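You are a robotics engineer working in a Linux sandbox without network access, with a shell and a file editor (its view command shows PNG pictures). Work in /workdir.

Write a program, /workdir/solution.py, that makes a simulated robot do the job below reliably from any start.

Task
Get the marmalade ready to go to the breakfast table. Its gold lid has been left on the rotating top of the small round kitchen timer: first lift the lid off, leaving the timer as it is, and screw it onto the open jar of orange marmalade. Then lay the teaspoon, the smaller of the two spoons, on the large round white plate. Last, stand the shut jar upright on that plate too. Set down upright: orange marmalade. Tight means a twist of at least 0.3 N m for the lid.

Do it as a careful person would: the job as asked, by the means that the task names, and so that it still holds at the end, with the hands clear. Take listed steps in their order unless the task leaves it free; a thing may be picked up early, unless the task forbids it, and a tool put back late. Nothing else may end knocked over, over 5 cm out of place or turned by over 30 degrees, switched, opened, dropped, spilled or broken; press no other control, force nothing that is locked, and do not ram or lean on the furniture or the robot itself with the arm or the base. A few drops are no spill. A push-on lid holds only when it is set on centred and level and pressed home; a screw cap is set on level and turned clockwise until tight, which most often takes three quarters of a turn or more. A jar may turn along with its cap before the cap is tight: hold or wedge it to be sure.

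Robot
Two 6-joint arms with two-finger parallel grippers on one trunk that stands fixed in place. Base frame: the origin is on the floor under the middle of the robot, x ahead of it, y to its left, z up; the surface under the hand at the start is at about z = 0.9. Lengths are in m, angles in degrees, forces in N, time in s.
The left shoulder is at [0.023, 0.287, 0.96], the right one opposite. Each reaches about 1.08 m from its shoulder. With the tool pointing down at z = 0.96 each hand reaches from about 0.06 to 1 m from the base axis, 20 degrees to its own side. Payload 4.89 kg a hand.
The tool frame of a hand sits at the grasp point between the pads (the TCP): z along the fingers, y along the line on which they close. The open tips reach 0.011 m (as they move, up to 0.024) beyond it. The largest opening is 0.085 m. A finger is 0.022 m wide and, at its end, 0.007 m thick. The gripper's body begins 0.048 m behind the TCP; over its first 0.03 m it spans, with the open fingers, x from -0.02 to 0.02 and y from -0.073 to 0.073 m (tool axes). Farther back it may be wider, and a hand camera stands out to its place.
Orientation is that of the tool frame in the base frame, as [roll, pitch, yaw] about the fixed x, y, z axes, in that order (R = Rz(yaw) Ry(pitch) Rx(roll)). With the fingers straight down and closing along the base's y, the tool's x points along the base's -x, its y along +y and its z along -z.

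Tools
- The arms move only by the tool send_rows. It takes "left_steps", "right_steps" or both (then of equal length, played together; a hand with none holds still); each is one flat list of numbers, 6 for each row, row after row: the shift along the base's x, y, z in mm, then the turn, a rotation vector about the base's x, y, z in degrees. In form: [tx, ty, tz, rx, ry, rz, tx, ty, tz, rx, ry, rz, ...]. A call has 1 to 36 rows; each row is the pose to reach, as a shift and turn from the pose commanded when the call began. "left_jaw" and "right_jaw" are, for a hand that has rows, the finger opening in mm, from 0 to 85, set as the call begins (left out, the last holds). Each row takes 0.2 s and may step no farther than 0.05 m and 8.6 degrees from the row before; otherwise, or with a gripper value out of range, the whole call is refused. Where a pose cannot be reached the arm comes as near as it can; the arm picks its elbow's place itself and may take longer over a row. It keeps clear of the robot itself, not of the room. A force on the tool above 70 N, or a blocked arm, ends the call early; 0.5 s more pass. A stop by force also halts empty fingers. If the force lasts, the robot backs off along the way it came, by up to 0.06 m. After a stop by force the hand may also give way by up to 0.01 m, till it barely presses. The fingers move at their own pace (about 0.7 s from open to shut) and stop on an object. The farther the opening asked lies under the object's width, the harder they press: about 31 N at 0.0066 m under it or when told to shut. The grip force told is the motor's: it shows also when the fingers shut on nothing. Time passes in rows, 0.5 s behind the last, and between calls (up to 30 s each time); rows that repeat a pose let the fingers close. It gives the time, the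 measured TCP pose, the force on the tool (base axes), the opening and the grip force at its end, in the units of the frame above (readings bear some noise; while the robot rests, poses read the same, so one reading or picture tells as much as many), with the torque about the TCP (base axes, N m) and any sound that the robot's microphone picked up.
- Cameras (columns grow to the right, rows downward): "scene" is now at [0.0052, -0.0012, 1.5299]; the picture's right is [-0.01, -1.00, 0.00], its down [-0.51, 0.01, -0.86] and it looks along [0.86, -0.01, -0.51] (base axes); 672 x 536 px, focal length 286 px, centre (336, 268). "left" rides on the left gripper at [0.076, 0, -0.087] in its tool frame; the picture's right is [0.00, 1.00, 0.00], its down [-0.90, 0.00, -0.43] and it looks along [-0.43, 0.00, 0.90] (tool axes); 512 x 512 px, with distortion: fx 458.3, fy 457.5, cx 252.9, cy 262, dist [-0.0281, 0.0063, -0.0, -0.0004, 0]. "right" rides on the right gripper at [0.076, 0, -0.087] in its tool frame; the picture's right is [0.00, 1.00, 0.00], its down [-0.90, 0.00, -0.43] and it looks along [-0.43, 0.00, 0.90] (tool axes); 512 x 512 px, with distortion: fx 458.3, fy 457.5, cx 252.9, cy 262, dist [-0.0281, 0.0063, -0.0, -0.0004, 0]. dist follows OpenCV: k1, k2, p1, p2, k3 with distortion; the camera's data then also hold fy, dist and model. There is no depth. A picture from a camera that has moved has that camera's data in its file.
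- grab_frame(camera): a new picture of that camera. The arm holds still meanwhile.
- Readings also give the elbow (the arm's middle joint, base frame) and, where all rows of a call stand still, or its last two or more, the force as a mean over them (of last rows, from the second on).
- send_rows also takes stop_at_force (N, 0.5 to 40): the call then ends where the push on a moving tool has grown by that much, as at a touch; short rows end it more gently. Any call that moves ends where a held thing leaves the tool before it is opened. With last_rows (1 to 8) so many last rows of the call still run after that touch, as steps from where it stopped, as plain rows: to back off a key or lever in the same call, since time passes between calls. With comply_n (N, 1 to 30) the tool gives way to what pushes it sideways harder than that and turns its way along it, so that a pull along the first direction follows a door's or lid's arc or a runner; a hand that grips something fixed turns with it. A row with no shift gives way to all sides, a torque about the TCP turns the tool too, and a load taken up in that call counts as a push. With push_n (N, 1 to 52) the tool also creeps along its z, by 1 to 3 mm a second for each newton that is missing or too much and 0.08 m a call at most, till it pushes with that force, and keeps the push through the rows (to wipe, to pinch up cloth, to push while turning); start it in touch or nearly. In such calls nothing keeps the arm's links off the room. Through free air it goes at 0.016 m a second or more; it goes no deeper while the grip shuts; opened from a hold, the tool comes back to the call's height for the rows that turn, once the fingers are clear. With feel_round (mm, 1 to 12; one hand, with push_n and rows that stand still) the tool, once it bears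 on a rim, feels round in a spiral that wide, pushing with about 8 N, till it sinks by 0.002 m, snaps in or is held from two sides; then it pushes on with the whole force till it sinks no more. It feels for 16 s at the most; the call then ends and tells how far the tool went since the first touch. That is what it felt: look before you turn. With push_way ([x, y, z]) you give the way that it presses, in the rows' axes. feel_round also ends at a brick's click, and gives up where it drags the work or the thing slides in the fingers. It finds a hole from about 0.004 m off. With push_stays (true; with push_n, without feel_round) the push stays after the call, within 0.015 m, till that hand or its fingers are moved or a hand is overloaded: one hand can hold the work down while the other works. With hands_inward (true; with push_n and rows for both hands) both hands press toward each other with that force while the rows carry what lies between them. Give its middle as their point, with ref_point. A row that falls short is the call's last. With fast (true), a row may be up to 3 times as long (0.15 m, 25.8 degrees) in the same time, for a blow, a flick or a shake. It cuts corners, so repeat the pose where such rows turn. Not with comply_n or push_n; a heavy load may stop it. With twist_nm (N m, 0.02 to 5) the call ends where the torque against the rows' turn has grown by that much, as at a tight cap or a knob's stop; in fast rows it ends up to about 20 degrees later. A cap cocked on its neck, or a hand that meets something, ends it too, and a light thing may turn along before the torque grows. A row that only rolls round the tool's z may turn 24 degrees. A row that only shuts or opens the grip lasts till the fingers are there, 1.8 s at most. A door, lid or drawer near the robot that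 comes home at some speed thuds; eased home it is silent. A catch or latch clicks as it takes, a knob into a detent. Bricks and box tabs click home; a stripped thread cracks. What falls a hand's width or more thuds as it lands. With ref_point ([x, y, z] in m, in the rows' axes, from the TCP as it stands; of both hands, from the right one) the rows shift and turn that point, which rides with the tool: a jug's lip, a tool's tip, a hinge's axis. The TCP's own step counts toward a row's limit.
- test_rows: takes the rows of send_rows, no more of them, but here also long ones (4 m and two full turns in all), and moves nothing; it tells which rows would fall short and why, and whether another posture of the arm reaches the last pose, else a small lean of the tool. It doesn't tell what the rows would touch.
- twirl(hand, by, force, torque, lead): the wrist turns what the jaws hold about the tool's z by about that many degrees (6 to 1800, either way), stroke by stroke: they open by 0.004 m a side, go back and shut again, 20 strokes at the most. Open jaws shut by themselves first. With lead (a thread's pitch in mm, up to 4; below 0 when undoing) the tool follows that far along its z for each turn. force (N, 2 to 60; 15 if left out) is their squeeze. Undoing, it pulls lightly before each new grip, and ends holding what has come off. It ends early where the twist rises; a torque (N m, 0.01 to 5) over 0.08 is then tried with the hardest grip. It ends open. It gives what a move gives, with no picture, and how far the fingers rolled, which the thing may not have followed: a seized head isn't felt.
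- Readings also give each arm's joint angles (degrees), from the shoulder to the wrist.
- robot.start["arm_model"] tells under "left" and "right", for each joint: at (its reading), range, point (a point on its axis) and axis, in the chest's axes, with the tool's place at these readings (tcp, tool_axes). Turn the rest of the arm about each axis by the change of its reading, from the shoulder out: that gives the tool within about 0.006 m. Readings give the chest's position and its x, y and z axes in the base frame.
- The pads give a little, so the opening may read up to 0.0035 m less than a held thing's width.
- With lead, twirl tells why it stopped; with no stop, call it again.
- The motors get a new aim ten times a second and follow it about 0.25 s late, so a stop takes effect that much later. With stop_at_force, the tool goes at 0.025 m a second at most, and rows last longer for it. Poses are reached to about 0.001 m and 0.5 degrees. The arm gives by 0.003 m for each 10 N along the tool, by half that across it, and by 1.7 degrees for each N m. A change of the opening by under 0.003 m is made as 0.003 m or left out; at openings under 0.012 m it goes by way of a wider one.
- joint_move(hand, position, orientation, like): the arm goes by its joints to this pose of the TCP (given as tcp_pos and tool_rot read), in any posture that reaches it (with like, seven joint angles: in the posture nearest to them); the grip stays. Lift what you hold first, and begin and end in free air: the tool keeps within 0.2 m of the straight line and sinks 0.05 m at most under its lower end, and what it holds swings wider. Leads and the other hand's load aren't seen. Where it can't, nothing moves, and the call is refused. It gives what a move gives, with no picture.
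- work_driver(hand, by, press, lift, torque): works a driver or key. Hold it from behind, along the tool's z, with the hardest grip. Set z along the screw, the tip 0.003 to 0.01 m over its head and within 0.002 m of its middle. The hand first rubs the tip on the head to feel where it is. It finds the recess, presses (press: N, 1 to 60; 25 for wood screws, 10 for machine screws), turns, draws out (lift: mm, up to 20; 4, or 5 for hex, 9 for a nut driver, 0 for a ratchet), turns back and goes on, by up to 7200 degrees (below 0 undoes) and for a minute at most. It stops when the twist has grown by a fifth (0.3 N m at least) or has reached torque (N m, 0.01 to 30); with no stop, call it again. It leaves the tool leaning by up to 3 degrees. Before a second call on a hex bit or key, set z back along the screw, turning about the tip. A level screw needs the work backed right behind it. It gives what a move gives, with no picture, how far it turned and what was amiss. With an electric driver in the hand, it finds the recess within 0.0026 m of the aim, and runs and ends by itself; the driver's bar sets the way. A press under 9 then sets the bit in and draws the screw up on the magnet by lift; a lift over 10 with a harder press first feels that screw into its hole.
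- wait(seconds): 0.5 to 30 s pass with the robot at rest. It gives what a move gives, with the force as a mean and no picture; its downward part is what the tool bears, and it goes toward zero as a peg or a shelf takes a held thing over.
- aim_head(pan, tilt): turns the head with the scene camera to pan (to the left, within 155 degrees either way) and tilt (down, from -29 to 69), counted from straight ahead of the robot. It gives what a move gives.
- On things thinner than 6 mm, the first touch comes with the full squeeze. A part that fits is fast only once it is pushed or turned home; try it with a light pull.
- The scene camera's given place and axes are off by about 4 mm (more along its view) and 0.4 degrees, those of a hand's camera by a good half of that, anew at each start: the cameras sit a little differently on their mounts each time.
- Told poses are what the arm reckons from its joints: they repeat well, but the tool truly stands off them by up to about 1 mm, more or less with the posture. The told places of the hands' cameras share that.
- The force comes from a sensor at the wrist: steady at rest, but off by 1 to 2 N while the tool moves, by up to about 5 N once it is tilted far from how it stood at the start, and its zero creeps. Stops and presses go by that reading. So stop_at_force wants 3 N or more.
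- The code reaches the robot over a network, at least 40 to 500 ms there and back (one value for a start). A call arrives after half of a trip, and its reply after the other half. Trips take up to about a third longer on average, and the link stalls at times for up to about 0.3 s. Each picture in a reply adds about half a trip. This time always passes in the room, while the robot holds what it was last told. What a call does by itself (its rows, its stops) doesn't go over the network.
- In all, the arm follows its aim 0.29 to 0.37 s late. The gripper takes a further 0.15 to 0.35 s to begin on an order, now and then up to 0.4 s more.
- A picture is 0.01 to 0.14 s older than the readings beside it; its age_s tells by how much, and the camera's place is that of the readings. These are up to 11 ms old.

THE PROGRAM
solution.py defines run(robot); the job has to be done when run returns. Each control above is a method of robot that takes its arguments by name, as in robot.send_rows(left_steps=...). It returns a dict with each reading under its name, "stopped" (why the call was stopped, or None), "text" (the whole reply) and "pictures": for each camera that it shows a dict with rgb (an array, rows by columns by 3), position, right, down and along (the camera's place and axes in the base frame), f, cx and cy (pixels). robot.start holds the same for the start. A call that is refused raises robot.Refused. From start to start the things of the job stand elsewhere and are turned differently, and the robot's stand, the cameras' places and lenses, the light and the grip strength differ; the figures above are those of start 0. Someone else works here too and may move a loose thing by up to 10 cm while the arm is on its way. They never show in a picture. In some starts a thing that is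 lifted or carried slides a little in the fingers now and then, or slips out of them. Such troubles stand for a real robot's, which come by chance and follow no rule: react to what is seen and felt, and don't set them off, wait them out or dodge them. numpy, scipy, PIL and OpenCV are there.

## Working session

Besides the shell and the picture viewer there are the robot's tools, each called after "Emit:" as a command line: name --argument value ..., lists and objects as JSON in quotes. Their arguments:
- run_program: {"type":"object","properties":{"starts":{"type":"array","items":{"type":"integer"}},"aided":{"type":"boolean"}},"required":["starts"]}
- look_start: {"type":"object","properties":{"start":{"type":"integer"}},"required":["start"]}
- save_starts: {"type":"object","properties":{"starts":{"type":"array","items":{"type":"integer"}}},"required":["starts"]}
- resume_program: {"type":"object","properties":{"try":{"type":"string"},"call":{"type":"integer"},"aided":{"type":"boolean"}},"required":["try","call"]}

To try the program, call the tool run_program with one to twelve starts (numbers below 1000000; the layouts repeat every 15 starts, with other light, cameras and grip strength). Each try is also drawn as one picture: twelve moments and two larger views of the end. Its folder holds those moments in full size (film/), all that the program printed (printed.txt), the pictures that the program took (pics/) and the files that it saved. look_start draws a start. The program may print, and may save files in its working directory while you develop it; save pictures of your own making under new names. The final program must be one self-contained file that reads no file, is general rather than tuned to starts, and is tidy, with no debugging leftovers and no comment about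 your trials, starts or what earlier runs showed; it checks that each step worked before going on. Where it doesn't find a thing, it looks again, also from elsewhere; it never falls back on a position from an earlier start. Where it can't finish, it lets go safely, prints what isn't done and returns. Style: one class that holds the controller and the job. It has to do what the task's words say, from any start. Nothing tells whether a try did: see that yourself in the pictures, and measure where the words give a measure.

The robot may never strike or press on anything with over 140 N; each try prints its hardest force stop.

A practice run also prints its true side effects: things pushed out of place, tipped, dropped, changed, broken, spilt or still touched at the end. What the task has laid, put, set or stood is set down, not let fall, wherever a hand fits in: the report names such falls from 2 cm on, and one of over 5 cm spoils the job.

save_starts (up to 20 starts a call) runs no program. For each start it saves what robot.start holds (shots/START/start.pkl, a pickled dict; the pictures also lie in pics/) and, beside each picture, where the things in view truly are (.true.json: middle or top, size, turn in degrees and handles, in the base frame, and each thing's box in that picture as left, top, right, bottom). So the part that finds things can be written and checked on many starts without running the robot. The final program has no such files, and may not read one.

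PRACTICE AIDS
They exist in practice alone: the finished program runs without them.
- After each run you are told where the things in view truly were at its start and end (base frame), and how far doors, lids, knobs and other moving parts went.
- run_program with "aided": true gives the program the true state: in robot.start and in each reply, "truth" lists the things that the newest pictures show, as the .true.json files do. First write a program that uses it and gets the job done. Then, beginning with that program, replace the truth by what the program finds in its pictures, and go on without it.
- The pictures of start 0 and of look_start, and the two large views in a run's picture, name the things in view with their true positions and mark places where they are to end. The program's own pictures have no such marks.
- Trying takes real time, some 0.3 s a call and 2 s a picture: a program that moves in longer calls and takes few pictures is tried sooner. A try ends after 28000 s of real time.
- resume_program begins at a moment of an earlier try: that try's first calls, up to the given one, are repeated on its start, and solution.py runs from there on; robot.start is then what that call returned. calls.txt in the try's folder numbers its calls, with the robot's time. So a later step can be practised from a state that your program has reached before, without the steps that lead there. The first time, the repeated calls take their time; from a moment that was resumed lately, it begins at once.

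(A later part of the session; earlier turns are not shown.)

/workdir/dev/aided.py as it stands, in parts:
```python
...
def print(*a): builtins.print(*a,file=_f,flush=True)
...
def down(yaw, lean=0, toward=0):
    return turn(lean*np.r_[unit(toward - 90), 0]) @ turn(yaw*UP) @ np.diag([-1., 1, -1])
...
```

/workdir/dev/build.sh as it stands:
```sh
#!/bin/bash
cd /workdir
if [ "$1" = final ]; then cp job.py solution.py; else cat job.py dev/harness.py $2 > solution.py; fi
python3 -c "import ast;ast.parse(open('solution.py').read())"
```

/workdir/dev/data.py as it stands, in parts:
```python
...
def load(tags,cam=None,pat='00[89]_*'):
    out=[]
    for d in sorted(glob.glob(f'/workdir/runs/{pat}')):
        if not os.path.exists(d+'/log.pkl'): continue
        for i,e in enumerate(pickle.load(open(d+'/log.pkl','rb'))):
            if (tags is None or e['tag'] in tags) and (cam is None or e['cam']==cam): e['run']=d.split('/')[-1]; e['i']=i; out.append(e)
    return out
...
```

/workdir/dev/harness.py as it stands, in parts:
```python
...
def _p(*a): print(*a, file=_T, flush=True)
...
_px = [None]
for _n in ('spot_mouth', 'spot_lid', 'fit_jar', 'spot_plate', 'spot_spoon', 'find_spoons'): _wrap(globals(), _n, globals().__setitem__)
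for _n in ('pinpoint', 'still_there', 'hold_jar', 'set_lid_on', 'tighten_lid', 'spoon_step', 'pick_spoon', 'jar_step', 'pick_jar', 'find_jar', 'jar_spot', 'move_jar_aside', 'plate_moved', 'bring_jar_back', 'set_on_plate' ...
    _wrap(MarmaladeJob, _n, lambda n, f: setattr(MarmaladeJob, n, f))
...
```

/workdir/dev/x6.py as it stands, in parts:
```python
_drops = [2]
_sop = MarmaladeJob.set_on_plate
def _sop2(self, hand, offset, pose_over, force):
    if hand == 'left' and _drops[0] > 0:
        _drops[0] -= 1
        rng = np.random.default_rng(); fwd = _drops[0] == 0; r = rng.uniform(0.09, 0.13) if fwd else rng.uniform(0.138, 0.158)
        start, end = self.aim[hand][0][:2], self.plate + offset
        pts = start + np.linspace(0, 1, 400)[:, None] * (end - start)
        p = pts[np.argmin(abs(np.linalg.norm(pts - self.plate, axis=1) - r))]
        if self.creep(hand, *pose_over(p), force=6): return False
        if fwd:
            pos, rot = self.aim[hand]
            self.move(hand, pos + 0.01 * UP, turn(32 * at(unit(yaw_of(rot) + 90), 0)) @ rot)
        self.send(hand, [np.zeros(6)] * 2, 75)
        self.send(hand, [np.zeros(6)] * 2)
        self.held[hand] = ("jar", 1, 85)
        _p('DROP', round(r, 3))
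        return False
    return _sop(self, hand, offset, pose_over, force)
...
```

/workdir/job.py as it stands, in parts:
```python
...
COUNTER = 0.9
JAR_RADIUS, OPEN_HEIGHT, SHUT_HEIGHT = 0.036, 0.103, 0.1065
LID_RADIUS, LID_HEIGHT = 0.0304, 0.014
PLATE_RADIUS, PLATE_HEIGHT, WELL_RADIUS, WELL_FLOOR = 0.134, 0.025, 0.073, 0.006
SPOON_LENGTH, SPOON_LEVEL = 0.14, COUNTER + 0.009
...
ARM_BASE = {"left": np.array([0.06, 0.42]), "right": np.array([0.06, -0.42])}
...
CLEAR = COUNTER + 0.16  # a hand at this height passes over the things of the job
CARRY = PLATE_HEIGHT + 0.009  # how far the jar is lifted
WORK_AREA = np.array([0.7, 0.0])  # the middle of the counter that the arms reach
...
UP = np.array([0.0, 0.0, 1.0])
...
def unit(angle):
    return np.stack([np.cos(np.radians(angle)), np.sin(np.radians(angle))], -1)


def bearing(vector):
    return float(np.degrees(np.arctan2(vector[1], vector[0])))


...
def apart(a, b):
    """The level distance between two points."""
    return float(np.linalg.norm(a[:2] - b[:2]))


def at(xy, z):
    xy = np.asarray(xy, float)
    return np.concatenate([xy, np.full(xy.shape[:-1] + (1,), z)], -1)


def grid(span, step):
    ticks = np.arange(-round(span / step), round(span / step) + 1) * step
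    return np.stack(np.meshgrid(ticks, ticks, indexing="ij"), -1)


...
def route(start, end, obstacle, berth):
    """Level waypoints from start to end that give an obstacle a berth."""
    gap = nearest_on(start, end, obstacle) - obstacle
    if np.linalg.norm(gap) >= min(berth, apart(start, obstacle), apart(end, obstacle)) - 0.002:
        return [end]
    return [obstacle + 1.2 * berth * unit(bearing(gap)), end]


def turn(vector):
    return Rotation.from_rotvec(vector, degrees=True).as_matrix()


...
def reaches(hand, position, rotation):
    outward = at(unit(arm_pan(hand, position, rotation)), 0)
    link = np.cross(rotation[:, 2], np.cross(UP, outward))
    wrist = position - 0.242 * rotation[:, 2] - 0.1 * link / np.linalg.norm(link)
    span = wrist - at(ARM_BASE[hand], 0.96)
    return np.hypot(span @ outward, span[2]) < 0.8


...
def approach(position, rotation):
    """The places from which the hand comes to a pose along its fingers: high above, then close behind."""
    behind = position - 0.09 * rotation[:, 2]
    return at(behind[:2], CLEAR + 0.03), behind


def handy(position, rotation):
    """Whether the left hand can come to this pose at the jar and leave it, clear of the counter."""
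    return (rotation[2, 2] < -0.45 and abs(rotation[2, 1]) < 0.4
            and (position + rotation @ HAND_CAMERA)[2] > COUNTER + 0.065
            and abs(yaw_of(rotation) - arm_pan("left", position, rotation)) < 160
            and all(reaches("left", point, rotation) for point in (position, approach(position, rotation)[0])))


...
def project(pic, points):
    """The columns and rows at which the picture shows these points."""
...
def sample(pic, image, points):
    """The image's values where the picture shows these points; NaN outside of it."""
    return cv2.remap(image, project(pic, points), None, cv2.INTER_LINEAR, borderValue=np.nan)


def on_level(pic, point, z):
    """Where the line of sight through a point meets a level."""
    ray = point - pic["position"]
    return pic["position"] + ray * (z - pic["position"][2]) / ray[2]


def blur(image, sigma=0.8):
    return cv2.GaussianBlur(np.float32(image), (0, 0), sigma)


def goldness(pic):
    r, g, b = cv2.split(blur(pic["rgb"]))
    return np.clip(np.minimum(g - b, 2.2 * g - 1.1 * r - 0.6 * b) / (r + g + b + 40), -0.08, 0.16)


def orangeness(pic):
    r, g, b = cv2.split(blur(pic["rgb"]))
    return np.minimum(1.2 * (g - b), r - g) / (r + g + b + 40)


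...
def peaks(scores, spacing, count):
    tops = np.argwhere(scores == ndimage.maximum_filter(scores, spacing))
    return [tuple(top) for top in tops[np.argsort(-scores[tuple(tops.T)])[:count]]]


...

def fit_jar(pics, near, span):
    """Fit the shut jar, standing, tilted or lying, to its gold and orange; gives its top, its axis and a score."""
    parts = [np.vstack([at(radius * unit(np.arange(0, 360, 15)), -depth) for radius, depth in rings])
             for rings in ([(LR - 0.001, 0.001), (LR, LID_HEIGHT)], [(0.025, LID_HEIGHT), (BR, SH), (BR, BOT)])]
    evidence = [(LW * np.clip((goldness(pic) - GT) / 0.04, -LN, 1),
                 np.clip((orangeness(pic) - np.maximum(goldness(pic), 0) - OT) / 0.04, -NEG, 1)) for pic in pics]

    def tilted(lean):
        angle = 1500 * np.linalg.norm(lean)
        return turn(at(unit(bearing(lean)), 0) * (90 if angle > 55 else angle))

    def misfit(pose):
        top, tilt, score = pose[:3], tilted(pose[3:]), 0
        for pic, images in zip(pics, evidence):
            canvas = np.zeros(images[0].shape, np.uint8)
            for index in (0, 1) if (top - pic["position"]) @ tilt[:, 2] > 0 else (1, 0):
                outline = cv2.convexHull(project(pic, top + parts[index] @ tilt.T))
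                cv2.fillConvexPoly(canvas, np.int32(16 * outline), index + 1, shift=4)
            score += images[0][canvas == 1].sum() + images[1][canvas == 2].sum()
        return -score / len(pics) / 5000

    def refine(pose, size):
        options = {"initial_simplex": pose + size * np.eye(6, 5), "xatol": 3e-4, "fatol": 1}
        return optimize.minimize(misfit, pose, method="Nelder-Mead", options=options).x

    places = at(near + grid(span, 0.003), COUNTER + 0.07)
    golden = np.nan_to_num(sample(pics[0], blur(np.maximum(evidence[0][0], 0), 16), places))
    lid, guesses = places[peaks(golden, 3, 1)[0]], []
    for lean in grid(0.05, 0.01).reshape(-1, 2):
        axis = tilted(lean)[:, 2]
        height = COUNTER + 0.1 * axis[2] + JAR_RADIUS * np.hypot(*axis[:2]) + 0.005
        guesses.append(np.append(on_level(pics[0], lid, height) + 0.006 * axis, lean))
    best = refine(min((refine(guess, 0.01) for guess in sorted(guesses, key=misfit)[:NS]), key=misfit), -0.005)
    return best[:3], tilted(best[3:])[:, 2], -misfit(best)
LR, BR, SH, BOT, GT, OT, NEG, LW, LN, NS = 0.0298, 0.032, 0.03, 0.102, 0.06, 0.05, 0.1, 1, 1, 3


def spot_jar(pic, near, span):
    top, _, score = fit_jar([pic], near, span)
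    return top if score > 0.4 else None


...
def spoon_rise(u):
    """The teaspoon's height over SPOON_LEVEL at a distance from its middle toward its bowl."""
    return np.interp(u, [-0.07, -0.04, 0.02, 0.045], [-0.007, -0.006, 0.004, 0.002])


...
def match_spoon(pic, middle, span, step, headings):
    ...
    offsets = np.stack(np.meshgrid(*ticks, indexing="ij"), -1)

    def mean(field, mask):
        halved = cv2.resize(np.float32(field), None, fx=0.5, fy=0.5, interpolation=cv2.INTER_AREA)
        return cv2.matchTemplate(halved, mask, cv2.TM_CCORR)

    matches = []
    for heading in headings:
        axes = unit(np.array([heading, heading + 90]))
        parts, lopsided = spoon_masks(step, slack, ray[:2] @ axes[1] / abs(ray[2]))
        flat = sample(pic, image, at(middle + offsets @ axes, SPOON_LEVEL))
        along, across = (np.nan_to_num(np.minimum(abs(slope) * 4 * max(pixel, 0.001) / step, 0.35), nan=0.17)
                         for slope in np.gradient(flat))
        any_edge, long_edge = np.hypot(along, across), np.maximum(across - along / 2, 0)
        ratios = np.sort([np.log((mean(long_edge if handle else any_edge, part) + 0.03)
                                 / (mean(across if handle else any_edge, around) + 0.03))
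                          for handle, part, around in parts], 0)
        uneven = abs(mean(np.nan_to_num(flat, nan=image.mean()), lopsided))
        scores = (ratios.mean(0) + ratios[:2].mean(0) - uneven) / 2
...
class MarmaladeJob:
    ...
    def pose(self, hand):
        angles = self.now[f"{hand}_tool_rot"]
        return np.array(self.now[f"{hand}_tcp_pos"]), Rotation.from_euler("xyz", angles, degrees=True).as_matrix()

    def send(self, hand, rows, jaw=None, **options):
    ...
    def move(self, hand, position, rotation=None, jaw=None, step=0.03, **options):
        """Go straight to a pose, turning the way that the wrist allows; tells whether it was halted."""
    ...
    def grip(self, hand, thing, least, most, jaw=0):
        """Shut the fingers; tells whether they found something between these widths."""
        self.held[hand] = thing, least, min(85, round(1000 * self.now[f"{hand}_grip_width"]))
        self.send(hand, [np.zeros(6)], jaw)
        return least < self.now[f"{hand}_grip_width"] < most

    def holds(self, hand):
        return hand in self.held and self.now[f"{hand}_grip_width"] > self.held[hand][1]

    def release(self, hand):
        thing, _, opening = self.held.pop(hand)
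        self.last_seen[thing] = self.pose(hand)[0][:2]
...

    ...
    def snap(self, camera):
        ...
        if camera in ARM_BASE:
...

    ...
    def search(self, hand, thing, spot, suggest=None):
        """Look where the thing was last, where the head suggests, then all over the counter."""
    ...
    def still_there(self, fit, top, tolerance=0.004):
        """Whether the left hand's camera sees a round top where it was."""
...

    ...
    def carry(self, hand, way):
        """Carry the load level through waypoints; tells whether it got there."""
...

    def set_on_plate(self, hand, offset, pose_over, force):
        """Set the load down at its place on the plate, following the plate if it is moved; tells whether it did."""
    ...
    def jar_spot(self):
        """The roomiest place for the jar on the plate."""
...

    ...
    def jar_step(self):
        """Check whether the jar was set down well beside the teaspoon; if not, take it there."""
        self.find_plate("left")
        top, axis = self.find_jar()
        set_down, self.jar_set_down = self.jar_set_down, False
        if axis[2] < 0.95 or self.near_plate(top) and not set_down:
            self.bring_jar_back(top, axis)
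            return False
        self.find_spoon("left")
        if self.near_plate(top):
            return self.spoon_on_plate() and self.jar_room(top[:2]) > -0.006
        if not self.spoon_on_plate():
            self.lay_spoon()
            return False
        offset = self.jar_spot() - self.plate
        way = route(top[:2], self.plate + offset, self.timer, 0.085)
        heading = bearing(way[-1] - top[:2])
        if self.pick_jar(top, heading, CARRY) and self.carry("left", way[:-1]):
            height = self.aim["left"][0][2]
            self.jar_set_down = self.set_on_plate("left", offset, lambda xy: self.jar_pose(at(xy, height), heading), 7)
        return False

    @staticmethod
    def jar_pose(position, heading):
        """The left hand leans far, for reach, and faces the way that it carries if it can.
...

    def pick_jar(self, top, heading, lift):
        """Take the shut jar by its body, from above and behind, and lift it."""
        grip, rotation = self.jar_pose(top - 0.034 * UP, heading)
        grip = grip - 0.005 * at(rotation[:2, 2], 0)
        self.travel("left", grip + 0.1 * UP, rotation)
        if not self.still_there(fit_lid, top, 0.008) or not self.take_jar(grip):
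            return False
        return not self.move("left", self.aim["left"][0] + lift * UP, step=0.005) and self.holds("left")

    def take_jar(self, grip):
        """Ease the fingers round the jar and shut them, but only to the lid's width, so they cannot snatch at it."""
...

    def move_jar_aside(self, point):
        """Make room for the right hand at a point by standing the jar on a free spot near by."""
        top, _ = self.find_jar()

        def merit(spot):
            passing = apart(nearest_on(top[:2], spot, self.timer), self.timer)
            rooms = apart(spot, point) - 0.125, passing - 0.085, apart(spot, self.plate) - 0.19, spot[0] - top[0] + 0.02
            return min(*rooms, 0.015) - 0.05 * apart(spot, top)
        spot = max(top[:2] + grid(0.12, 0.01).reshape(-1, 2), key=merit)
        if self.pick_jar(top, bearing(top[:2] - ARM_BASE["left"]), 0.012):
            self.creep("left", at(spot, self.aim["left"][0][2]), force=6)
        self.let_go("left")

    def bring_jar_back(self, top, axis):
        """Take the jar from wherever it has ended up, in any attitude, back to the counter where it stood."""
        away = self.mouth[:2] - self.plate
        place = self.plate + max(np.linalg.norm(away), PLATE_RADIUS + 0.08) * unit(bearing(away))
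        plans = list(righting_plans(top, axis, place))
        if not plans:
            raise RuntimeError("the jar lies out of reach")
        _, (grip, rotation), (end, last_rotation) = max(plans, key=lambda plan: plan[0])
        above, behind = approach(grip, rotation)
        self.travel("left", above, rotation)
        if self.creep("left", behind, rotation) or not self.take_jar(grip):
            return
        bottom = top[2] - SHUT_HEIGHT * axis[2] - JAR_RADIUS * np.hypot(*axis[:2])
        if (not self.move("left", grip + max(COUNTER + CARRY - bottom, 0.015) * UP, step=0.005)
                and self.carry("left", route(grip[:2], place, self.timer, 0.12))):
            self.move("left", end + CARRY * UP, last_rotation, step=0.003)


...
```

```bash
cd /workdir && python3 - <<'E'
s=open('job.py').read()
def rep(a,b,n=1):
    global s
    assert s.count(a)==n,(a,s.count(a))
    s=s.replace(a,b)
rep("CARRY = PLATE_HEIGHT + 0.009  #","CARRY = PLATE_HEIGHT + 0.013  #")
i=s.index("def fit_jar("); j=s.index("def spot_jar(")
s=s[:i]+'''def fit_jar(pics, near, span):
    """Fit the shut jar, upright or not, to its gold and orange; gives its top, its axis and a score."""
    lid_rings = [(0.0288, 0.001), (0.0298, LID_HEIGHT)]  # radius, depth under the top
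    filling_rings = [(0.025, LID_HEIGHT), (0.032, 0.03), (0.032, 0.102)]
    parts = [np.vstack([at(radius * unit(np.arange(0, 360, 15)), -depth) for radius, depth in rings])
             for rings in (lid_rings, filling_rings)]
    evidence = [(np.clip((goldness(pic) - 0.06) / 0.04, -1, 1),
                 np.clip((orangeness(pic) - np.maximum(goldness(pic), 0) - 0.05) / 0.04, -0.1, 1))
                for pic in pics]

    def tilted(lean):
        angle = 1500 * np.linalg.norm(lean)
        return turn(at(unit(bearing(lean)), 0) * (90 if angle > 55 else angle))

    def misfit(pose):
        top, tilt, score = pose[:3], tilted(pose[3:]), 0
        for pic, images in zip(pics, evidence):
            canvas = np.zeros(images[0].shape, np.uint8)
            for index in (0, 1) if (top - pic["position"]) @ tilt[:, 2] > 0 else (1, 0):
                outline = cv2.convexHull(project(pic, top + parts[index] @ tilt.T))
                cv2.fillConvexPoly(canvas, np.int32(16 * outline), index + 1, shift=4)
            score += images[0][canvas == 1].sum() + images[1][canvas == 2].sum()
        return -score / len(pics) / 5000

    def refine(pose, size=0.01):
        options = {"initial_simplex": pose + size * np.eye(6, 5), "xatol": 3e-4, "fatol": 1}
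        return optimize.minimize(misfit, pose, method="Nelder-Mead", options=options).x

    places = at(near + grid(span + SHUT_HEIGHT, 0.003), COUNTER + 0.07)
    golden = np.nan_to_num(sample(pics[0], blur(np.maximum(evidence[0][0], 0), 16), places))
    guesses = []
    for lid, lean in product(peaks(golden, 15, 3), grid(0.05, 0.01).reshape(-1, 2)):
        axis = tilted(lean)[:, 2]
        height = COUNTER + 0.1 * axis[2] + JAR_RADIUS * np.hypot(*axis[:2]) + 0.005
        guesses.append(np.append(on_level(pics[0], places[lid], height) + 0.006 * axis, lean))
    best = refine(min(map(refine, sorted(guesses, key=misfit)[:4]), key=misfit), -0.005)
    return best[:3], tilted(best[3:])[:, 2], -misfit(best)


def jar_slid(before, after):
    """Whether the foot of the held jar has shifted by over 5 mm between two of the hand's pictures."""
    foot = orangeness(before)[60:260, 170:350]
    column, row = cv2.minMaxLoc(cv2.matchTemplate(orangeness(after), foot, cv2.TM_CCOEFF_NORMED))[3]
    return np.hypot(column - 170, row - 60) > 15


'''+s[j:]
rep('''        offset = self.jar_spot() - self.plate
        way = route(top[:2], self.plate + offset, self.timer, 0.085)
        heading = bearing(way[-1] - top[:2])
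        if self.pick_jar(top, heading, CARRY) and self.carry("left", way[:-1]):
            height = self.aim["left"][0][2]
            self.jar_set_down = self.set_on_plate("left", offset, lambda xy: self.jar_pose(at(xy, height), heading), 7)
        return False
''','''        self.jar_set_down = self.carry_jar(top)
        return False

    def carry_jar(self, top):
        """Carry the jar low onto the plate, making sure before the rim that it has not slid down."""
        spot = self.jar_spot()
        way = [top[:2]] + route(top[:2], spot, self.timer, 0.085)[:-1]
        brink = spot + min(apart(way[-1], spot), 0.215) * unit(bearing(way[-1] - spot))
        heading = bearing(spot - top[:2])
        if not self.pick_jar(top, heading):
            return False
        gripped = self.snap("left")
        if not self.lift_jar(CARRY) or not self.carry("left", way[1:] + [brink]):
            return False
        if jar_slid(gripped, self.snap("left")):
            return False
        height = self.aim["left"][0][2]
        return self.set_on_plate("left", spot - self.plate, lambda xy: self.jar_pose(at(xy, height), heading), 7)
''')
rep('''    def pick_jar(self, top, heading, lift):
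        """Take the shut jar by its body, from above and behind, and lift it."""''','''    def pick_jar(self, top, heading):
        """Take the standing jar by its body, from above and behind."""''')
rep('''        if not self.still_there(fit_lid, top, 0.008) or not self.take_jar(grip):
            return False
        return not self.move("left", self.aim["left"][0] + lift * UP, step=0.005) and self.holds("left")
''','''        return self.still_there(fit_lid, top, 0.008) and self.take_jar(grip)

    def lift_jar(self, height):
        return not self.move("left", self.aim["left"][0] + height * UP, step=0.005) and self.holds("left")
''')
rep('''if self.pick_jar(top, bearing(top[:2] - ARM_BASE["left"]), 0.012):''','''if self.pick_jar(top, bearing(top[:2] - ARM_BASE["left"])) and self.lift_jar(0.012):''')
rep('''        if (not self.move("left", grip + max(COUNTER + CARRY - bottom, 0.015) * UP, step=0.005)
                and self.carry("left", route(grip[:2], place, self.timer, 0.12))):
''','''        if (self.lift_jar(max(COUNTER + CARRY - bottom, 0.015))
                and self.carry("left", route(grip[:2], place, self.timer, 0.12))):
''')
open('job.py','w').write(s)
E
awk 'length>110{print FILENAME": "FNR": "length}' job.py | wc -l
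OMP_NUM_THREADS=1 python3 dev/e_fj.py '01[678]_*,02[2-9]_*' > /tmp/fj.txt; wc -l /tmp/fj.txt; python3 - <<'E'
import re,numpy as np
R=[]
for l in open('/tmp/fj.txt'):
    m=re.search(r'1v \[([^\]]*)\] +([0-9.]+) s([-0-9.]+) \| 3v \[([^\]]*)\] +([0-9.]+) s([-0-9.]+) ([0-9.]+)s',l)
    e1=np.linalg.norm(np.float64(m[1].split())); e3=np.linalg.norm(np.float64(m[4].split()))
    R.append((e1,float(m[2]),float(m[3]),e3,float(m[5]),float(m[6]),float(m[7])))
    if e1>25 or e3>7 or float(m[5])>7: print(l.strip())
print(np.round(np.percentile(R,[0,50,90,100],axis=0),2))
E
```

```text
10
122 /tmp/fj.txt
022_start47  3 tilt  90 z0.936 | 1v [-0. -1.  6.]  1.3 s1.73 | 3v [ 0.4 -1.3  7. ]  1.5 s1.74 0.9s
29_start102  0 tilt   0 z1.007 | 1v [ 0. -5. -0.]  3.2 s1.54 | 3v [-0.3 -2.1  9.1]  5.9 s1.26 0.9s
29_start102  1 tilt   0 z1.013 | 1v [ 2. -5.  1.]  0.2 s1.54 | 3v [-0.3 -2.1  6.8]  3.9 s1.33 1.0s
[[ 1.    0.2   0.68  0.99  0.1   0.73  0.8 ]
 [ 4.3   2.2   1.54  3.96  2.8   1.42  1.  ]
 [ 6.4   4.1   1.74  5.85  4.79  1.66  1.  ]
 [11.45  9.    2.06  9.34  6.    1.91  1.1 ]]
```

```bash
cd /workdir && cat > dev/e_fj2.py <<'E'
import sys,glob,pickle; sys.path.insert(0,'/workdir')
from job import *
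for d,idx in (('028_start94',[68]),('028_start88',[71])):
    L=pickle.load(open(f'/workdir/runs/{d}/log.pkl','rb'))
    for i in idx:
        p=L[i]['pic']; p['position']=np.array(p['position'])
        near=on_level(p,p['position']+np.array(p['along']),0.9)[:2]
        print(d,near,L[i]['truth']['lid']['centre'],fit_jar([p],near+(0.04,0),.14))
for d in ('028_start94','015_start45'):
    L=pickle.load(open(f'/workdir/runs/{d}/log.pkl','rb'))
    out=[]
    for e in L[-45:]:
        if e['cam']!='left': continue
        p=e['pic']; p['position']=np.array(p['position'])
        near=on_level(p,p['position']+np.array(p['along']),0.9)[:2]
        t,a,s=fit_jar([p],near,.14)
        out.append((round(float(s),2),round(apart(t,np.array(e['truth']['lid']['centre'])),2)))
    print(out)
E
OMP_NUM_THREADS=1 python3 dev/e_fj2.py
```

```text
028_start94 [ 0.79973082 -0.05023488] [0.563, -0.065, 0.936] (array([ 0.67838369, -0.06502457,  0.95033699]), array([ 9.97642873e-01, -6.86199573e-02, -1.11022302e-16]), np.float32(0.58959776))
028_start88 [ 7.42447051e-01 -2.19703998e-04] [0.516, -0.026, 0.936] (array([ 0.50978971, -0.02241295,  0.94789975]), array([-9.99559680e-01, -2.96723274e-02,  1.66533454e-16]), np.float32(1.8170271))
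[(0.0, 0.62), (6.25, 0.0), (2.09, 0.0), (1.93, 0.0), (1.99, 0.0), (1.68, 0.0), (1.68, 0.0), (2.06, 0.0), (0.47, 0.53), (0.54, 0.11), (1.74, 0.0), (0.0, 0.72), (1.01, 0.06), (0.29, 0.04), (0.58, 0.15), (0.0, 0.72), (0.08, 0.66), (1.62, 0.0), (0.47, 0.59), (0.95, 0.05), (1.74, 0.0), (0.0, 0.65), (0.91, 0.01), (0.0, 0.5), (0.0, 12.02), (0.0, 0.77), (0.33, 0.59), (0.47, 0.59), (1.95, 0.0), (0.63, 0.57), (0.0, 0.66), (1.7, 0.0), (0.0, 0.78), (0.03, 0.47), (0.0, 0.56), (1.05, 0.0), (0.0, 0.53), (0.66, 0.55)]
[(0.0, 2.14), (1.83, 0.01), (1.79, 0.01), (0.24, 0.06), (1.71, 0.01), (0.0, 0.72), (0.0, 0.3), (0.4, 0.13), (0.2, 0.05), (0.0, 0.91), (0.0, 0.49), (0.0, 0.41), (0.0, 6.58), (1.74, 0.01), (0.02, 0.74), (2.25, 0.01), (1.93, 0.01), (0.59, 0.01), (1.69, 0.01), (0.13, 0.09), (0.25, 0.09), (0.0, 0.47), (0.0, 0.57), (0.0, 0.8), (0.0, 0.76), (0.0, 0.55), (0.0, 0.74), (0.0, 0.79), (2.21, 0.0), (0.0, 0.7), (1.62, 0.0), (1.67, 0.0), (0.0, 0.63), (1.52, 0.0), (0.0, 0.77), (0.0, 0.64), (0.0, 0.39), (0.98, 0.0), (0.0, 0.94), (0.0, 0.38), (0.0, 0.51), (0.0, 0.62)]
```

```bash
cd /workdir && sed -i 's/return top if score > 0.4 else None/return top if score > 0.5 else None/' job.py && awk 'length>110{print FNR": "$0}' job.py
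```

```text
121:             and all(reaches("left", point, rotation) for point in (position, approach(position, rotation)[0])))
131:     depth, slants = (0.034, (40, 50, 25, -40)) if axis[2] > 0.7 else (0.058, (-60, -75, 90, -90, 105, -105, 120, -120))
133:     endings = [(tilt.T, at(place, COUNTER + SHUT_HEIGHT - depth)), (np.eye(3), at(place, COUNTER + JAR_RADIUS))]
143:                 yield wanted @ change @ axis - effort - abs(spin) / 500, (grip, rotation), (end, change @ rotation)
401:     places = np.dstack([middle + offsets @ unit(np.array([heading, heading + 90])), SPOON_LEVEL + spoon_rise(u)])
463:         return np.array(self.now[f"{hand}_tcp_pos"]), Rotation.from_euler("xyz", angles, degrees=True).as_matrix()
837:         """Set the load down at its place on the plate, following the plate if it is moved; tells whether it did."""
913:         return self.set_on_plate("left", spot - self.plate, lambda xy: self.jar_pose(at(xy, height), heading), 7)
939:         """Ease the fingers round the jar and shut them, but only to the lid's width, so they cannot snatch at it."""
949:             rooms = apart(spot, point) - 0.125, passing - 0.085, apart(spot, self.plate) - 0.19, spot[0] - top[0] + 0.02
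```

```bash
cd /workdir && python3 - <<'E'
s=open('job.py').read()
def rep(a,b,n=1):
    global s
    assert s.count(a)==n,(a,s.count(a))
    s=s.replace(a,b)
rep('''    return (rotation[2, 2] < -0.45 and abs(rotation[2, 1]) < 0.4
''','''    above, _ = approach(position, rotation)
    return (rotation[2, 2] < -0.45 and abs(rotation[2, 1]) < 0.4
''')
rep('''            and all(reaches("left", point, rotation) for point in (position, approach(position, rotation)[0])))''','''            and reaches("left", position, rotation) and reaches("left", above, rotation))''')
rep('''    depth, slants = (0.034, (40, 50, 25, -40)) if axis[2] > 0.7 else (0.058, (-60, -75, 90, -90, 105, -105, 120, -120))
''','''    if axis[2] > 0.7:
        depth, slants = GRIP_DEPTH, (40, 50, 25, -40)
    else:
        depth, slants = MASS_DEPTH, (-60, -75, 90, -90, 105, -105, 120, -120)
''')
rep('''    endings = [(tilt.T, at(place, COUNTER + SHUT_HEIGHT - depth)), (np.eye(3), at(place, COUNTER + JAR_RADIUS))]
''','''    endings = [(tilt.T, at(place, COUNTER + SHUT_HEIGHT - depth)),
               (np.eye(3), at(place, COUNTER + JAR_RADIUS))]
''')
rep('''                yield wanted @ change @ axis - effort - abs(spin) / 500, (grip, rotation), (end, change @ rotation)
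''','''                merit = wanted @ change @ axis - effort - abs(spin) / 500
                yield merit, (grip, rotation), (end, change @ rotation)
''')
rep('''LID_RADIUS, LID_HEIGHT = 0.0304, 0.014
''','''GRIP_DEPTH, MASS_DEPTH = 0.034, 0.058  # under the shut jar's top: where it is gripped, and its centre of mass
LID_RADIUS, LID_HEIGHT = 0.0304, 0.014
''')
rep("self.jar_pose(top - 0.034 * UP, heading)","self.jar_pose(top - GRIP_DEPTH * UP, heading)")
rep('''    places = np.dstack([middle + offsets @ unit(np.array([heading, heading + 90])), SPOON_LEVEL + spoon_rise(u)])
''','''    axes = unit(np.array([heading, heading + 90]))
    places = np.dstack([middle + offsets @ axes, SPOON_LEVEL + spoon_rise(u)])
''')
rep('''        angles = self.now[f"{hand}_tool_rot"]
        return np.array(self.now[f"{hand}_tcp_pos"]), Rotation.from_euler("xyz", angles, degrees=True).as_matrix()
''','''        rotation = Rotation.from_euler("xyz", self.now[f"{hand}_tool_rot"], degrees=True)
        return np.array(self.now[f"{hand}_tcp_pos"]), rotation.as_matrix()
''')
rep('''"""Set the load down at its place on the plate, following the plate if it is moved; tells whether it did."""''','''"""Set the load down on the plate, following the plate if it is moved; tells whether it did."""''')
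rep('''        height = self.aim["left"][0][2]
        return self.set_on_plate("left", spot - self.plate, lambda xy: self.jar_pose(at(xy, height), heading), 7)
''','''        offset, height = spot - self.plate, self.aim["left"][0][2]
        return self.set_on_plate("left", offset, lambda xy: self.jar_pose(at(xy, height), heading), 7)
''')
rep('''"""Ease the fingers round the jar and shut them, but only to the lid's width, so they cannot snatch at it."""''','''"""Ease the fingers round the jar and shut them, only to the lid's width, lest they snatch at it."""''')
rep('''            rooms = apart(spot, point) - 0.125, passing - 0.085, apart(spot, self.plate) - 0.19, spot[0] - top[0] + 0.02
''','''            rooms = (apart(spot, point) - 0.125, passing - 0.085, apart(spot, self.plate) - 0.19,
                     spot[0] - top[0] + 0.02)
''')
open('job.py','w').write(s)
E
awk 'length>110{print FNR": "$0}' job.py; python3 -m pyflakes job.py 2>&1 | head
sed -i "s/'bring_jar_back', 'set_on_plate')/'bring_jar_back', 'set_on_plate', 'carry_jar', 'lift_jar')/; s/'spot_spoon', 'find_spoons')/'spot_spoon', 'find_spoons', 'jar_slid')/" dev/harness.py
cat > dev/x8.py <<'E'
_sl = [1]
_lj = MarmaladeJob.lift_jar
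def _lj2(self, height):
    if height == CARRY and _sl[0]:
        _sl[0] -= 1
        dz = np.random.default_rng().uniform(0.006, 0.016); _p('SLIDE', round(dz, 4))
        self.release('left'); self.move('left', self.aim['left'][0] + dz * UP); self.grip('left', 'jar', 0.067, 0.076, jaw=61)
        height -= dz
    return _lj(self, height)
MarmaladeJob.lift_jar = _lj2
E
sed -e 's/_drops = \[2\]/_drops = [1]/; s/fwd = _drops\[0\] == 0; r = rng.uniform(0.09, 0.13) if fwd else rng.uniform(0.138, 0.158)/fwd = False; r = rng.uniform(0.07, 0.17)/' dev/x6.py >> dev/x8.py; dev/build.sh dev dev/x8.py; cp job.py dev/job_v5.py
```

```text
python3.13: No module named pyflakes
```

Emit:
run_program --starts '[105,107,109,110,111,112,113,114]' --aided true

```text
start 105: the program ran to its end; ended at 576 s after 270 calls; force stops 0; side effects: none; picture: runs/030_start105/film.png
truly, at the start (base frame, m): orange marmalade jar middle [0.6, -0.013, 0.951], turned 6.0 degrees; teaspoon middle [0.561, -0.205, 0.907], turned -109.0 degrees; dinner plate middle [0.85, -0.04, 0.912], turned -90.0 degrees; kitchen timer middle [0.619, 0.137, 0.917], turned -70.0 degrees; lid middle [0.619, 0.137, 0.964], turned -70.0 degrees; dial middle [0.619, 0.137, 0.948], turned to 0.0 degrees (shut 0.0, open 355.0); spoon middle [0.855, 0.335, 0.909], turned -16.0 degrees; cereal bowl middle [0.915, 0.215, 0.934], turned -90.0 degrees; fork middle [0.875, 0.425, 0.911], turned 18.0 degrees; cutlery drawer middle [0.709, 0.15, 0.754], slid to 0.0 (shut 0.0, open 0.4)
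truly, at the end (base frame, m): orange marmalade jar middle [0.867, -0.02, 0.958], turned 9.0 degrees; teaspoon middle [0.827, -0.08, 0.913], turned -35.0 degrees; dinner plate middle [0.85, -0.04, 0.912], turned -90.0 degrees; kitchen timer middle [0.619, 0.137, 0.917], turned -70.0 degrees; tumbler middle [0.7, -0.57, 0.946], turned -90.0 degrees; dial middle [0.619, 0.137, 0.948], turned to 0.0 degrees (shut 0.0, open 355.0)
truly, parts that move: dial turns from 0 (shut) to 355 (open) degrees: 0 at the start, 0 to 0 on the way, 0 at the end; cutlery drawer slides from 0 (shut) to 400 (open) mm: 0 at the start, 0 to 0 on the way, 0 at the end; utensil drawer slides from 0 (shut) to 400 (open) mm: 0 at the start, 0 to 0 on the way, 0 at the end; kettle lid turns from 0 (shut) to 82 (open) degrees: -0 at the start, -0 to -0 on the way, -0 at the end; kettle switch turns from 0 (shut) to 14 (open) degrees: 0 at the start, 0 to 0 on the way, 0 at the end
Done: the jar is shut tight and stands on the plate beside the teaspoon.

start 107: the program ran to its end; ended at 547 s after 245 calls; force stops 0; side effects: none; picture: runs/030_start107/film.png
truly, at the start (base frame, m): orange marmalade jar middle [0.576, -0.028, 0.951], turned -76.0 degrees; teaspoon middle [0.632, -0.275, 0.907], turned -179.0 degrees; dinner plate middle [0.85, 0.01, 0.912], turned -90.0 degrees; kitchen timer middle [0.709, 0.227, 0.917], turned 62.0 degrees; lid middle [0.709, 0.227, 0.964], turned 62.0 degrees; dial middle [0.709, 0.227, 0.948], turned to 0.0 degrees (shut 0.0, open 355.0); mug middle [0.84, -0.32, 0.947], turned -125.0 degrees; cutlery drawer middle [0.709, 0.2, 0.754], slid to 0.0 (shut 0.0, open 0.4); tumbler middle [0.7, -0.52, 0.946], turned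 -90.0 degrees; cereal bowl middle [0.915, 0.265, 0.934], turned -90.0 degrees
truly, at the end (base frame, m): orange marmalade jar middle [0.856, 0.034, 0.958], turned -74.0 degrees; teaspoon middle [0.836, -0.034, 0.913], turned 165.0 degrees; dinner plate middle [0.85, 0.01, 0.912], turned -90.0 degrees; kitchen timer middle [0.709, 0.227, 0.917], turned 62.0 degrees; tumbler middle [0.7, -0.52, 0.946], turned -90.0 degrees; dial middle [0.709, 0.227, 0.948], turned to 0.0 degrees (shut 0.0, open 355.0)
truly, parts that move: dial turns from 0 (shut) to 355 (open) degrees: 0 at the start, 0 to 0 on the way, 0 at the end; cutlery drawer slides from 0 (shut) to 400 (open) mm: 0 at the start, 0 to 0 on the way, 0 at the end; utensil drawer slides from 0 (shut) to 400 (open) mm: 0 at the start, 0 to 0 on the way, 0 at the end; kettle lid turns from 0 (shut) to 82 (open) degrees: -0 at the start, -0 to -0 on the way, -0 at the end; kettle switch turns from 0 (shut) to 14 (open) degrees: 0 at the start, 0 to 0 on the way, 0 at the end; food cupboard door turns from 0 (shut) to 100 (open) degrees: 0 at the start, 0 to 0 on the way, 0 at the end
Done: the jar is shut tight and stands on the plate beside the teaspoon.

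start 109: the program ran to its end; ended at 586 s after 242 calls; force stops 0; side effects: none; picture: runs/030_start109/film.png
truly, at the start (base frame, m): orange marmalade jar middle [0.594, -0.023, 0.951], turned 14.0 degrees; teaspoon middle [0.57, -0.265, 0.907], turned 134.0 degrees; dinner plate middle [0.85, -0.04, 0.912], turned -90.0 degrees; kitchen timer middle [0.675, 0.235, 0.917], turned 143.0 degrees; lid middle [0.675, 0.235, 0.964], turned 143.0 degrees; dial middle [0.675, 0.235, 0.948], turned to 0.0 degrees (shut 0.0, open 355.0); mug middle [0.84, -0.37, 0.947], turned -125.0 degrees; tumbler middle [0.7, -0.57, 0.946], turned -90.0 degrees
truly, at the end (base frame, m): orange marmalade jar middle [0.873, -0.018, 0.958], turned 16.0 degrees; teaspoon middle [0.827, -0.072, 0.914], turned 141.0 degrees; dinner plate middle [0.85, -0.04, 0.912], turned -90.0 degrees; kitchen timer middle [0.676, 0.235, 0.917], turned 143.0 degrees; tumbler middle [0.7, -0.57, 0.946], turned -90.0 degrees; dial middle [0.676, 0.235, 0.948], turned to 0.0 degrees (shut 0.0, open 355.0)
truly, parts that move: dial turns from 0 (shut) to 355 (open) degrees: 0 at the start, 0 to 0 on the way, 0 at the end; cutlery drawer slides from 0 (shut) to 400 (open) mm: 0 at the start, 0 to 0 on the way, 0 at the end; utensil drawer slides from 0 (shut) to 400 (open) mm: 0 at the start, 0 to 0 on the way, 0 at the end; kettle lid turns from 0 (shut) to 82 (open) degrees: -0 at the start, -0 to -0 on the way, -0 at the end; kettle switch turns from 0 (shut) to 14 (open) degrees: 0 at the start, 0 to 0 on the way, 0 at the end; food cupboard door turns from 0 (shut) to 100 (open) degrees: 0 at the start, 0 to 0 on the way, 0 at the end
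Done: the jar is shut tight and stands on the plate beside the teaspoon.

start 110: the program ran to its end; ended at 563 s after 276 calls; force stops 0; side effects: none; picture: runs/030_start110/film.png
truly, at the start (base frame, m): orange marmalade jar middle [0.484, -0.084, 0.951], turned -122.0 degrees; teaspoon middle [0.566, -0.103, 0.907], turned -90.0 degrees; dinner plate middle [0.75, -0.04, 0.912], turned -90.0 degrees; kitchen timer middle [0.493, 0.117, 0.917], turned -146.0 degrees; lid middle [0.493, 0.117, 0.964], turned -146.0 degrees; dial middle [0.493, 0.117, 0.948], turned to 0.0 degrees (shut 0.0, open 355.0); mug middle [0.74, -0.37, 0.947], turned -125.0 degrees; tumbler middle [0.6, -0.57, 0.946], turned -90.0 degrees
truly, at the end (base frame, m): orange marmalade jar middle [0.769, -0.022, 0.958], turned -115.0 degrees; teaspoon middle [0.719, -0.074, 0.913], turned -46.0 degrees; dinner plate middle [0.75, -0.04, 0.912], turned -90.0 degrees; kitchen timer middle [0.493, 0.117, 0.917], turned -146.0 degrees; tumbler middle [0.6, -0.57, 0.946], turned -90.0 degrees; mug middle [0.74, -0.37, 0.947], turned -125.0 degrees; milk pan middle [0.76, 0.62, 0.949], turned 90.0 degrees; dish brush middle [0.73, -0.6, 0.92], turned -82.0 degrees; dial middle [0.493, 0.117, 0.948], turned to 0.0 degrees (shut 0.0, open 355.0)
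truly, parts that move: dial turns from 0 (shut) to 355 (open) degrees: 0 at the start, 0 to 0 on the way, 0 at the end; cutlery drawer slides from 0 (shut) to 400 (open) mm: 0 at the start, 0 to 0 on the way, 0 at the end; utensil drawer slides from 0 (shut) to 400 (open) mm: 0 at the start, 0 to 0 on the way, 0 at the end; kettle lid turns from 0 (shut) to 82 (open) degrees: -0 at the start, -0 to -0 on the way, -0 at the end; kettle switch turns from 0 (shut) to 14 (open) degrees: 0 at the start, 0 to 0 on the way, 0 at the end
Done: the jar is shut tight and stands on the plate beside the teaspoon.

start 111: the program ran to its end; ended at 562 s after 246 calls; force stops 0; side effects: none; picture: runs/030_start111/film.png
truly, at the start (base frame, m): orange marmalade jar middle [0.572, 0.012, 0.951], turned -131.0 degrees; teaspoon middle [0.646, -0.27, 0.907], turned 118.0 degrees; dinner plate middle [0.85, 0.01, 0.912], turned -90.0 degrees; kitchen timer middle [0.719, 0.273, 0.917], turned -65.0 degrees; lid middle [0.719, 0.273, 0.964], turned -65.0 degrees; dial middle [0.719, 0.273, 0.948], turned to 0.0 degrees (shut 0.0, open 355.0); mug middle [0.84, -0.32, 0.947], turned -125.0 degrees
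truly, at the end (base frame, m): orange marmalade jar middle [0.867, 0.032, 0.958], turned -129.0 degrees; teaspoon middle [0.825, -0.023, 0.913], turned 144.0 degrees; dinner plate middle [0.85, 0.01, 0.912], turned -90.0 degrees; kitchen timer middle [0.719, 0.273, 0.917], turned -64.0 degrees; tumbler middle [0.7, -0.52, 0.946], turned -90.0 degrees; dial middle [0.719, 0.273, 0.948], turned to 0.0 degrees (shut 0.0, open 355.0)
truly, parts that move: dial turns from 0 (shut) to 355 (open) degrees: 0 at the start, 0 to 0 on the way, 0 at the end; cutlery drawer slides from 0 (shut) to 400 (open) mm: 0 at the start, 0 to 0 on the way, 0 at the end; utensil drawer slides from 0 (shut) to 400 (open) mm: 0 at the start, 0 to 0 on the way, 0 at the end; kettle lid turns from 0 (shut) to 82 (open) degrees: -0 at the start, -0 to -0 on the way, -0 at the end; kettle switch turns from 0 (shut) to 14 (open) degrees: 0 at the start, 0 to 0 on the way, 0 at the end; food cupboard door turns from 0 (shut) to 100 (open) degrees: 0 at the start, 0 to 0 on the way, 0 at the end
Done: the jar is shut tight and stands on the plate beside the teaspoon.

start 112: the program ran to its end; ended at 567 s after 245 calls; force stops 0; side effects: none; picture: runs/030_start112/film.png
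truly, at the start (base frame, m): orange marmalade jar middle [0.471, 0.079, 0.951], turned 73.0 degrees; teaspoon middle [0.481, -0.085, 0.907], turned 40.0 degrees; dinner plate middle [0.717, -0.017, 0.912], turned 87.0 degrees; kitchen timer middle [0.609, 0.324, 0.917], turned 60.0 degrees; lid middle [0.609, 0.324, 0.964], turned 60.0 degrees; dial middle [0.609, 0.324, 0.948], turned to 0.0 degrees (shut 0.0, open 355.0); cereal bowl middle [0.815, 0.315, 0.934], turned -90.0 degrees; spoon middle [0.755, 0.435, 0.909], turned -16.0 degrees; fork middle [0.775, 0.525, 0.911], turned 18.0 degrees; cutlery drawer middle [0.609, 0.25, 0.754], slid to 0.0 (shut 0.0, open 0.4); mug middle [0.74, -0.27, 0.947], turned -125.0 degrees
truly, at the end (base frame, m): orange marmalade jar middle [0.735, 0.006, 0.958], turned 72.0 degrees; teaspoon middle [0.691, -0.047, 0.913], turned -41.0 degrees; dinner plate middle [0.717, -0.017, 0.912], turned 87.0 degrees; kitchen timer middle [0.609, 0.324, 0.917], turned 61.0 degrees; tumbler middle [0.6, -0.47, 0.946], turned -90.0 degrees; dial middle [0.609, 0.324, 0.948], turned to 0.0 degrees (shut 0.0, open 355.0); dish brush middle [0.73, -0.5, 0.92], turned -82.0 degrees; spoon middle [0.755, 0.435, 0.909], turned -16.0 degrees; mug middle [0.74, -0.27, 0.947], turned -125.0 degrees; milk pan middle [0.76, 0.72, 0.949], turned 90.0 degrees
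truly, parts that move: dial turns from 0 (shut) to 355 (open) degrees: 0 at the start, 0 to 0 on the way, 0 at the end; cutlery drawer slides from 0 (shut) to 400 (open) mm: 0 at the start, 0 to 0 on the way, 0 at the end; utensil drawer slides from 0 (shut) to 400 (open) mm: 0 at the start, 0 to 0 on the way, 0 at the end; kettle lid turns from 0 (shut) to 82 (open) degrees: -0 at the start, -0 to -0 on the way, -0 at the end; kettle switch turns from 0 (shut) to 14 (open) degrees: 0 at the start, 0 to 0 on the way, 0 at the end
Done: the jar is shut tight and stands on the plate beside the teaspoon.

start 113: the program ran to its end; ended at 545 s after 244 calls; force stops 0; side effects: none; picture: runs/030_start113/film.png
truly, at the start (base frame, m): orange marmalade jar middle [0.585, 0.029, 0.951], turned -118.0 degrees; teaspoon middle [0.697, -0.206, 0.907], turned 119.0 degrees; dinner plate middle [0.85, 0.06, 0.912], turned -90.0 degrees; kitchen timer middle [0.756, 0.274, 0.917], turned 95.0 degrees; lid middle [0.756, 0.274, 0.964], turned 95.0 degrees; dial middle [0.756, 0.274, 0.948], turned to 0.0 degrees (shut 0.0, open 355.0)
truly, at the end (base frame, m): orange marmalade jar middle [0.858, 0.082, 0.958], turned -106.0 degrees; teaspoon middle [0.837, 0.013, 0.915], turned 170.0 degrees; dinner plate middle [0.85, 0.06, 0.912], turned -90.0 degrees; kitchen timer middle [0.756, 0.274, 0.917], turned 95.0 degrees; tumbler middle [0.7, -0.47, 0.946], turned -90.0 degrees; dial middle [0.756, 0.274, 0.948], turned to 0.0 degrees (shut 0.0, open 355.0)
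truly, parts that move: dial turns from 0 (shut) to 355 (open) degrees: 0 at the start, 0 to 0 on the way, 0 at the end; cutlery drawer slides from 0 (shut) to 400 (open) mm: 0 at the start, 0 to 0 on the way, 0 at the end; kettle switch turns from 0 (shut) to 14 (open) degrees: 0 at the start, 0 to 0 on the way, 0 at the end; utensil drawer slides from 0 (shut) to 400 (open) mm: 0 at the start, 0 to 0 on the way, 0 at the end; kettle lid turns from 0 (shut) to 82 (open) degrees: -0 at the start, -0 to -0 on the way, -0 at the end
Done: the jar is shut tight and stands on the plate beside the teaspoon.

start 114: the program ran to its end; ended at 516 s after 246 calls; force stops 0; side effects: none; picture: runs/030_start114/film.png
truly, at the start (base frame, m): orange marmalade jar middle [0.545, 0.013, 0.951], turned -72.0 degrees; teaspoon middle [0.538, -0.17, 0.907], turned -80.0 degrees; dinner plate middle [0.788, -0.048, 0.912], turned 5.0 degrees; kitchen timer middle [0.68, 0.225, 0.917], turned 75.0 degrees; lid middle [0.68, 0.225, 0.964], turned 75.0 degrees; dial middle [0.68, 0.225, 0.948], turned to 0.0 degrees (shut 0.0, open 355.0); mug middle [0.79, -0.32, 0.947], turned -125.0 degrees; tumbler middle [0.65, -0.52, 0.946], turned -90.0 degrees; cutlery drawer middle [0.659, 0.2, 0.754], slid to 0.0 (shut 0.0, open 0.4); cereal bowl middle [0.865, 0.265, 0.934], turned -90.0 degrees; spoon middle [0.805, 0.385, 0.909], turned -16.0 degrees
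truly, at the end (base frame, m): orange marmalade jar middle [0.81, -0.033, 0.958], turned -94.0 degrees; teaspoon middle [0.759, -0.081, 0.913], turned -44.0 degrees; dinner plate middle [0.788, -0.048, 0.912], turned 5.0 degrees; kitchen timer middle [0.681, 0.225, 0.917], turned 75.0 degrees; tumbler middle [0.65, -0.52, 0.946], turned -90.0 degrees; dial middle [0.681, 0.225, 0.948], turned to 0.0 degrees (shut 0.0, open 355.0); dish brush middle [0.78, -0.55, 0.92], turned -82.0 degrees
truly, parts that move: dial turns from 0 (shut) to 355 (open) degrees: 0 at the start, 0 to 0 on the way, 0 at the end; cutlery drawer slides from 0 (shut) to 400 (open) mm: 0 at the start, 0 to 0 on the way, 0 at the end; utensil drawer slides from 0 (shut) to 400 (open) mm: 0 at the start, 0 to 0 on the way, 0 at the end; kettle lid turns from 0 (shut) to 82 (open) degrees: -0 at the start, -0 to -0 on the way, -0 at the end; kettle switch turns from 0 (shut) to 14 (open) degrees: 0 at the start, 0 to 0 on the way, 0 at the end; food cupboard door turns from 0 (shut) to 100 (open) degrees: 0 at the start, 0 to 0 on the way, 0 at the end
Done: the jar is shut tight and stands on the plate beside the teaspoon.
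```

```bash
cd /workdir && for d in runs/030_*; do echo -n "${d:9}: "; grep -E "SLIDE|DROP|JARFIT|jar_slid|left the tool" $d/trace.txt | sed -E 's/.*jar_slid -> (.).*/slid=\1/; s/JARFIT tilt ([0-9]*).*/fit(t\1)/; s/.*(right|left) \{.*left the tool.*/\1-slip/' | tr '\n' ' '; echo; done; grep -B12 -A6 "pick_spoon -> True" runs/030_start113/trace.txt | cut -c1-200 | tail -8;  grep -A22 "pick_spoon -> True" runs/030_start113/trace.txt | grep -E "teaspoon|TOUCH" | cut -c1-200
```

```text
start105: fit(t0) SLIDE 0.0131 slid=T fit(t0) slid=F DROP 0.075 fit(t16) fit(t0) slid=F fit(t0) 
start107: fit(t0) SLIDE 0.0142 slid=T fit(t0) slid=F DROP 0.074 fit(t16) fit(t0) slid=F fit(t0) 
start109: fit(t0) SLIDE 0.0072 left-slip fit(t0) slid=F DROP 0.111 fit(t12) fit(t0) slid=F fit(t0) 
start110: fit(t0) fit(t0) SLIDE 0.0104 slid=T fit(t0) slid=F DROP 0.084 fit(t18) fit(t0) slid=F fit(t0) 
start111: fit(t0) SLIDE 0.0113 slid=T fit(t0) slid=F DROP 0.137 fit(t90) fit(t0) slid=F fit(t0) 
start112: fit(t0) SLIDE 0.0124 slid=T fit(t0) slid=F DROP 0.083 fit(t18) fit(t0) slid=F fit(t0) 
start113: fit(t0) SLIDE 0.0152 slid=T fit(t0) slid=F DROP 0.092 fit(t0) fit(t0) slid=F fit(t0) 
start114: fit(t0) SLIDE 0.0078 slid=T fit(t0) slid=F DROP 0.153 fit(t90) fit(t0) slid=F fit(t0) 
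    #98 t216.9 right {'right_jaw': 0} tcp [0.6968, -0.2115, 0.925] w 0.0067 F [0.1, -0.5, -0.3] Mz 0.02  
#98 pic25 pick_spoon -> True
      truth teaspoon [0.695, -0.207, 0.948] yaw 119.0 tilt 4
      truth teaspoon [0.782, -0.052, 0.948] yaw 133.0 tilt 6
      truth teaspoon [0.822, 0.018, 0.948] yaw 140.0 tilt 6
0.63 0.63 0.08 0.11 #102 pic26 spot_plate -> [0.8459, 0.0658]
#102 pic26 plate_moved -> False
      truth teaspoon [0.822, 0.018, 0.917] yaw 141.0 tilt 6
      truth teaspoon [0.695, -0.207, 0.948] yaw 119.0 tilt 4
      truth teaspoon [0.782, -0.052, 0.948] yaw 133.0 tilt 6
      truth teaspoon [0.822, 0.018, 0.948] yaw 140.0 tilt 6
      truth teaspoon [0.822, 0.018, 0.917] yaw 141.0 tilt 6
    #103 t236.0 right {'stop_at_force': 3} tcp [0.8243, 0.0155, 0.9352] w 0.0067 F [-0.1, -0.3, 0.5] Mz 0.06 STOP stopped in row 18 (right hand): TOUCH 
      truth teaspoon [0.826, 0.024, 0.914] yaw 146.0 tilt 18
```

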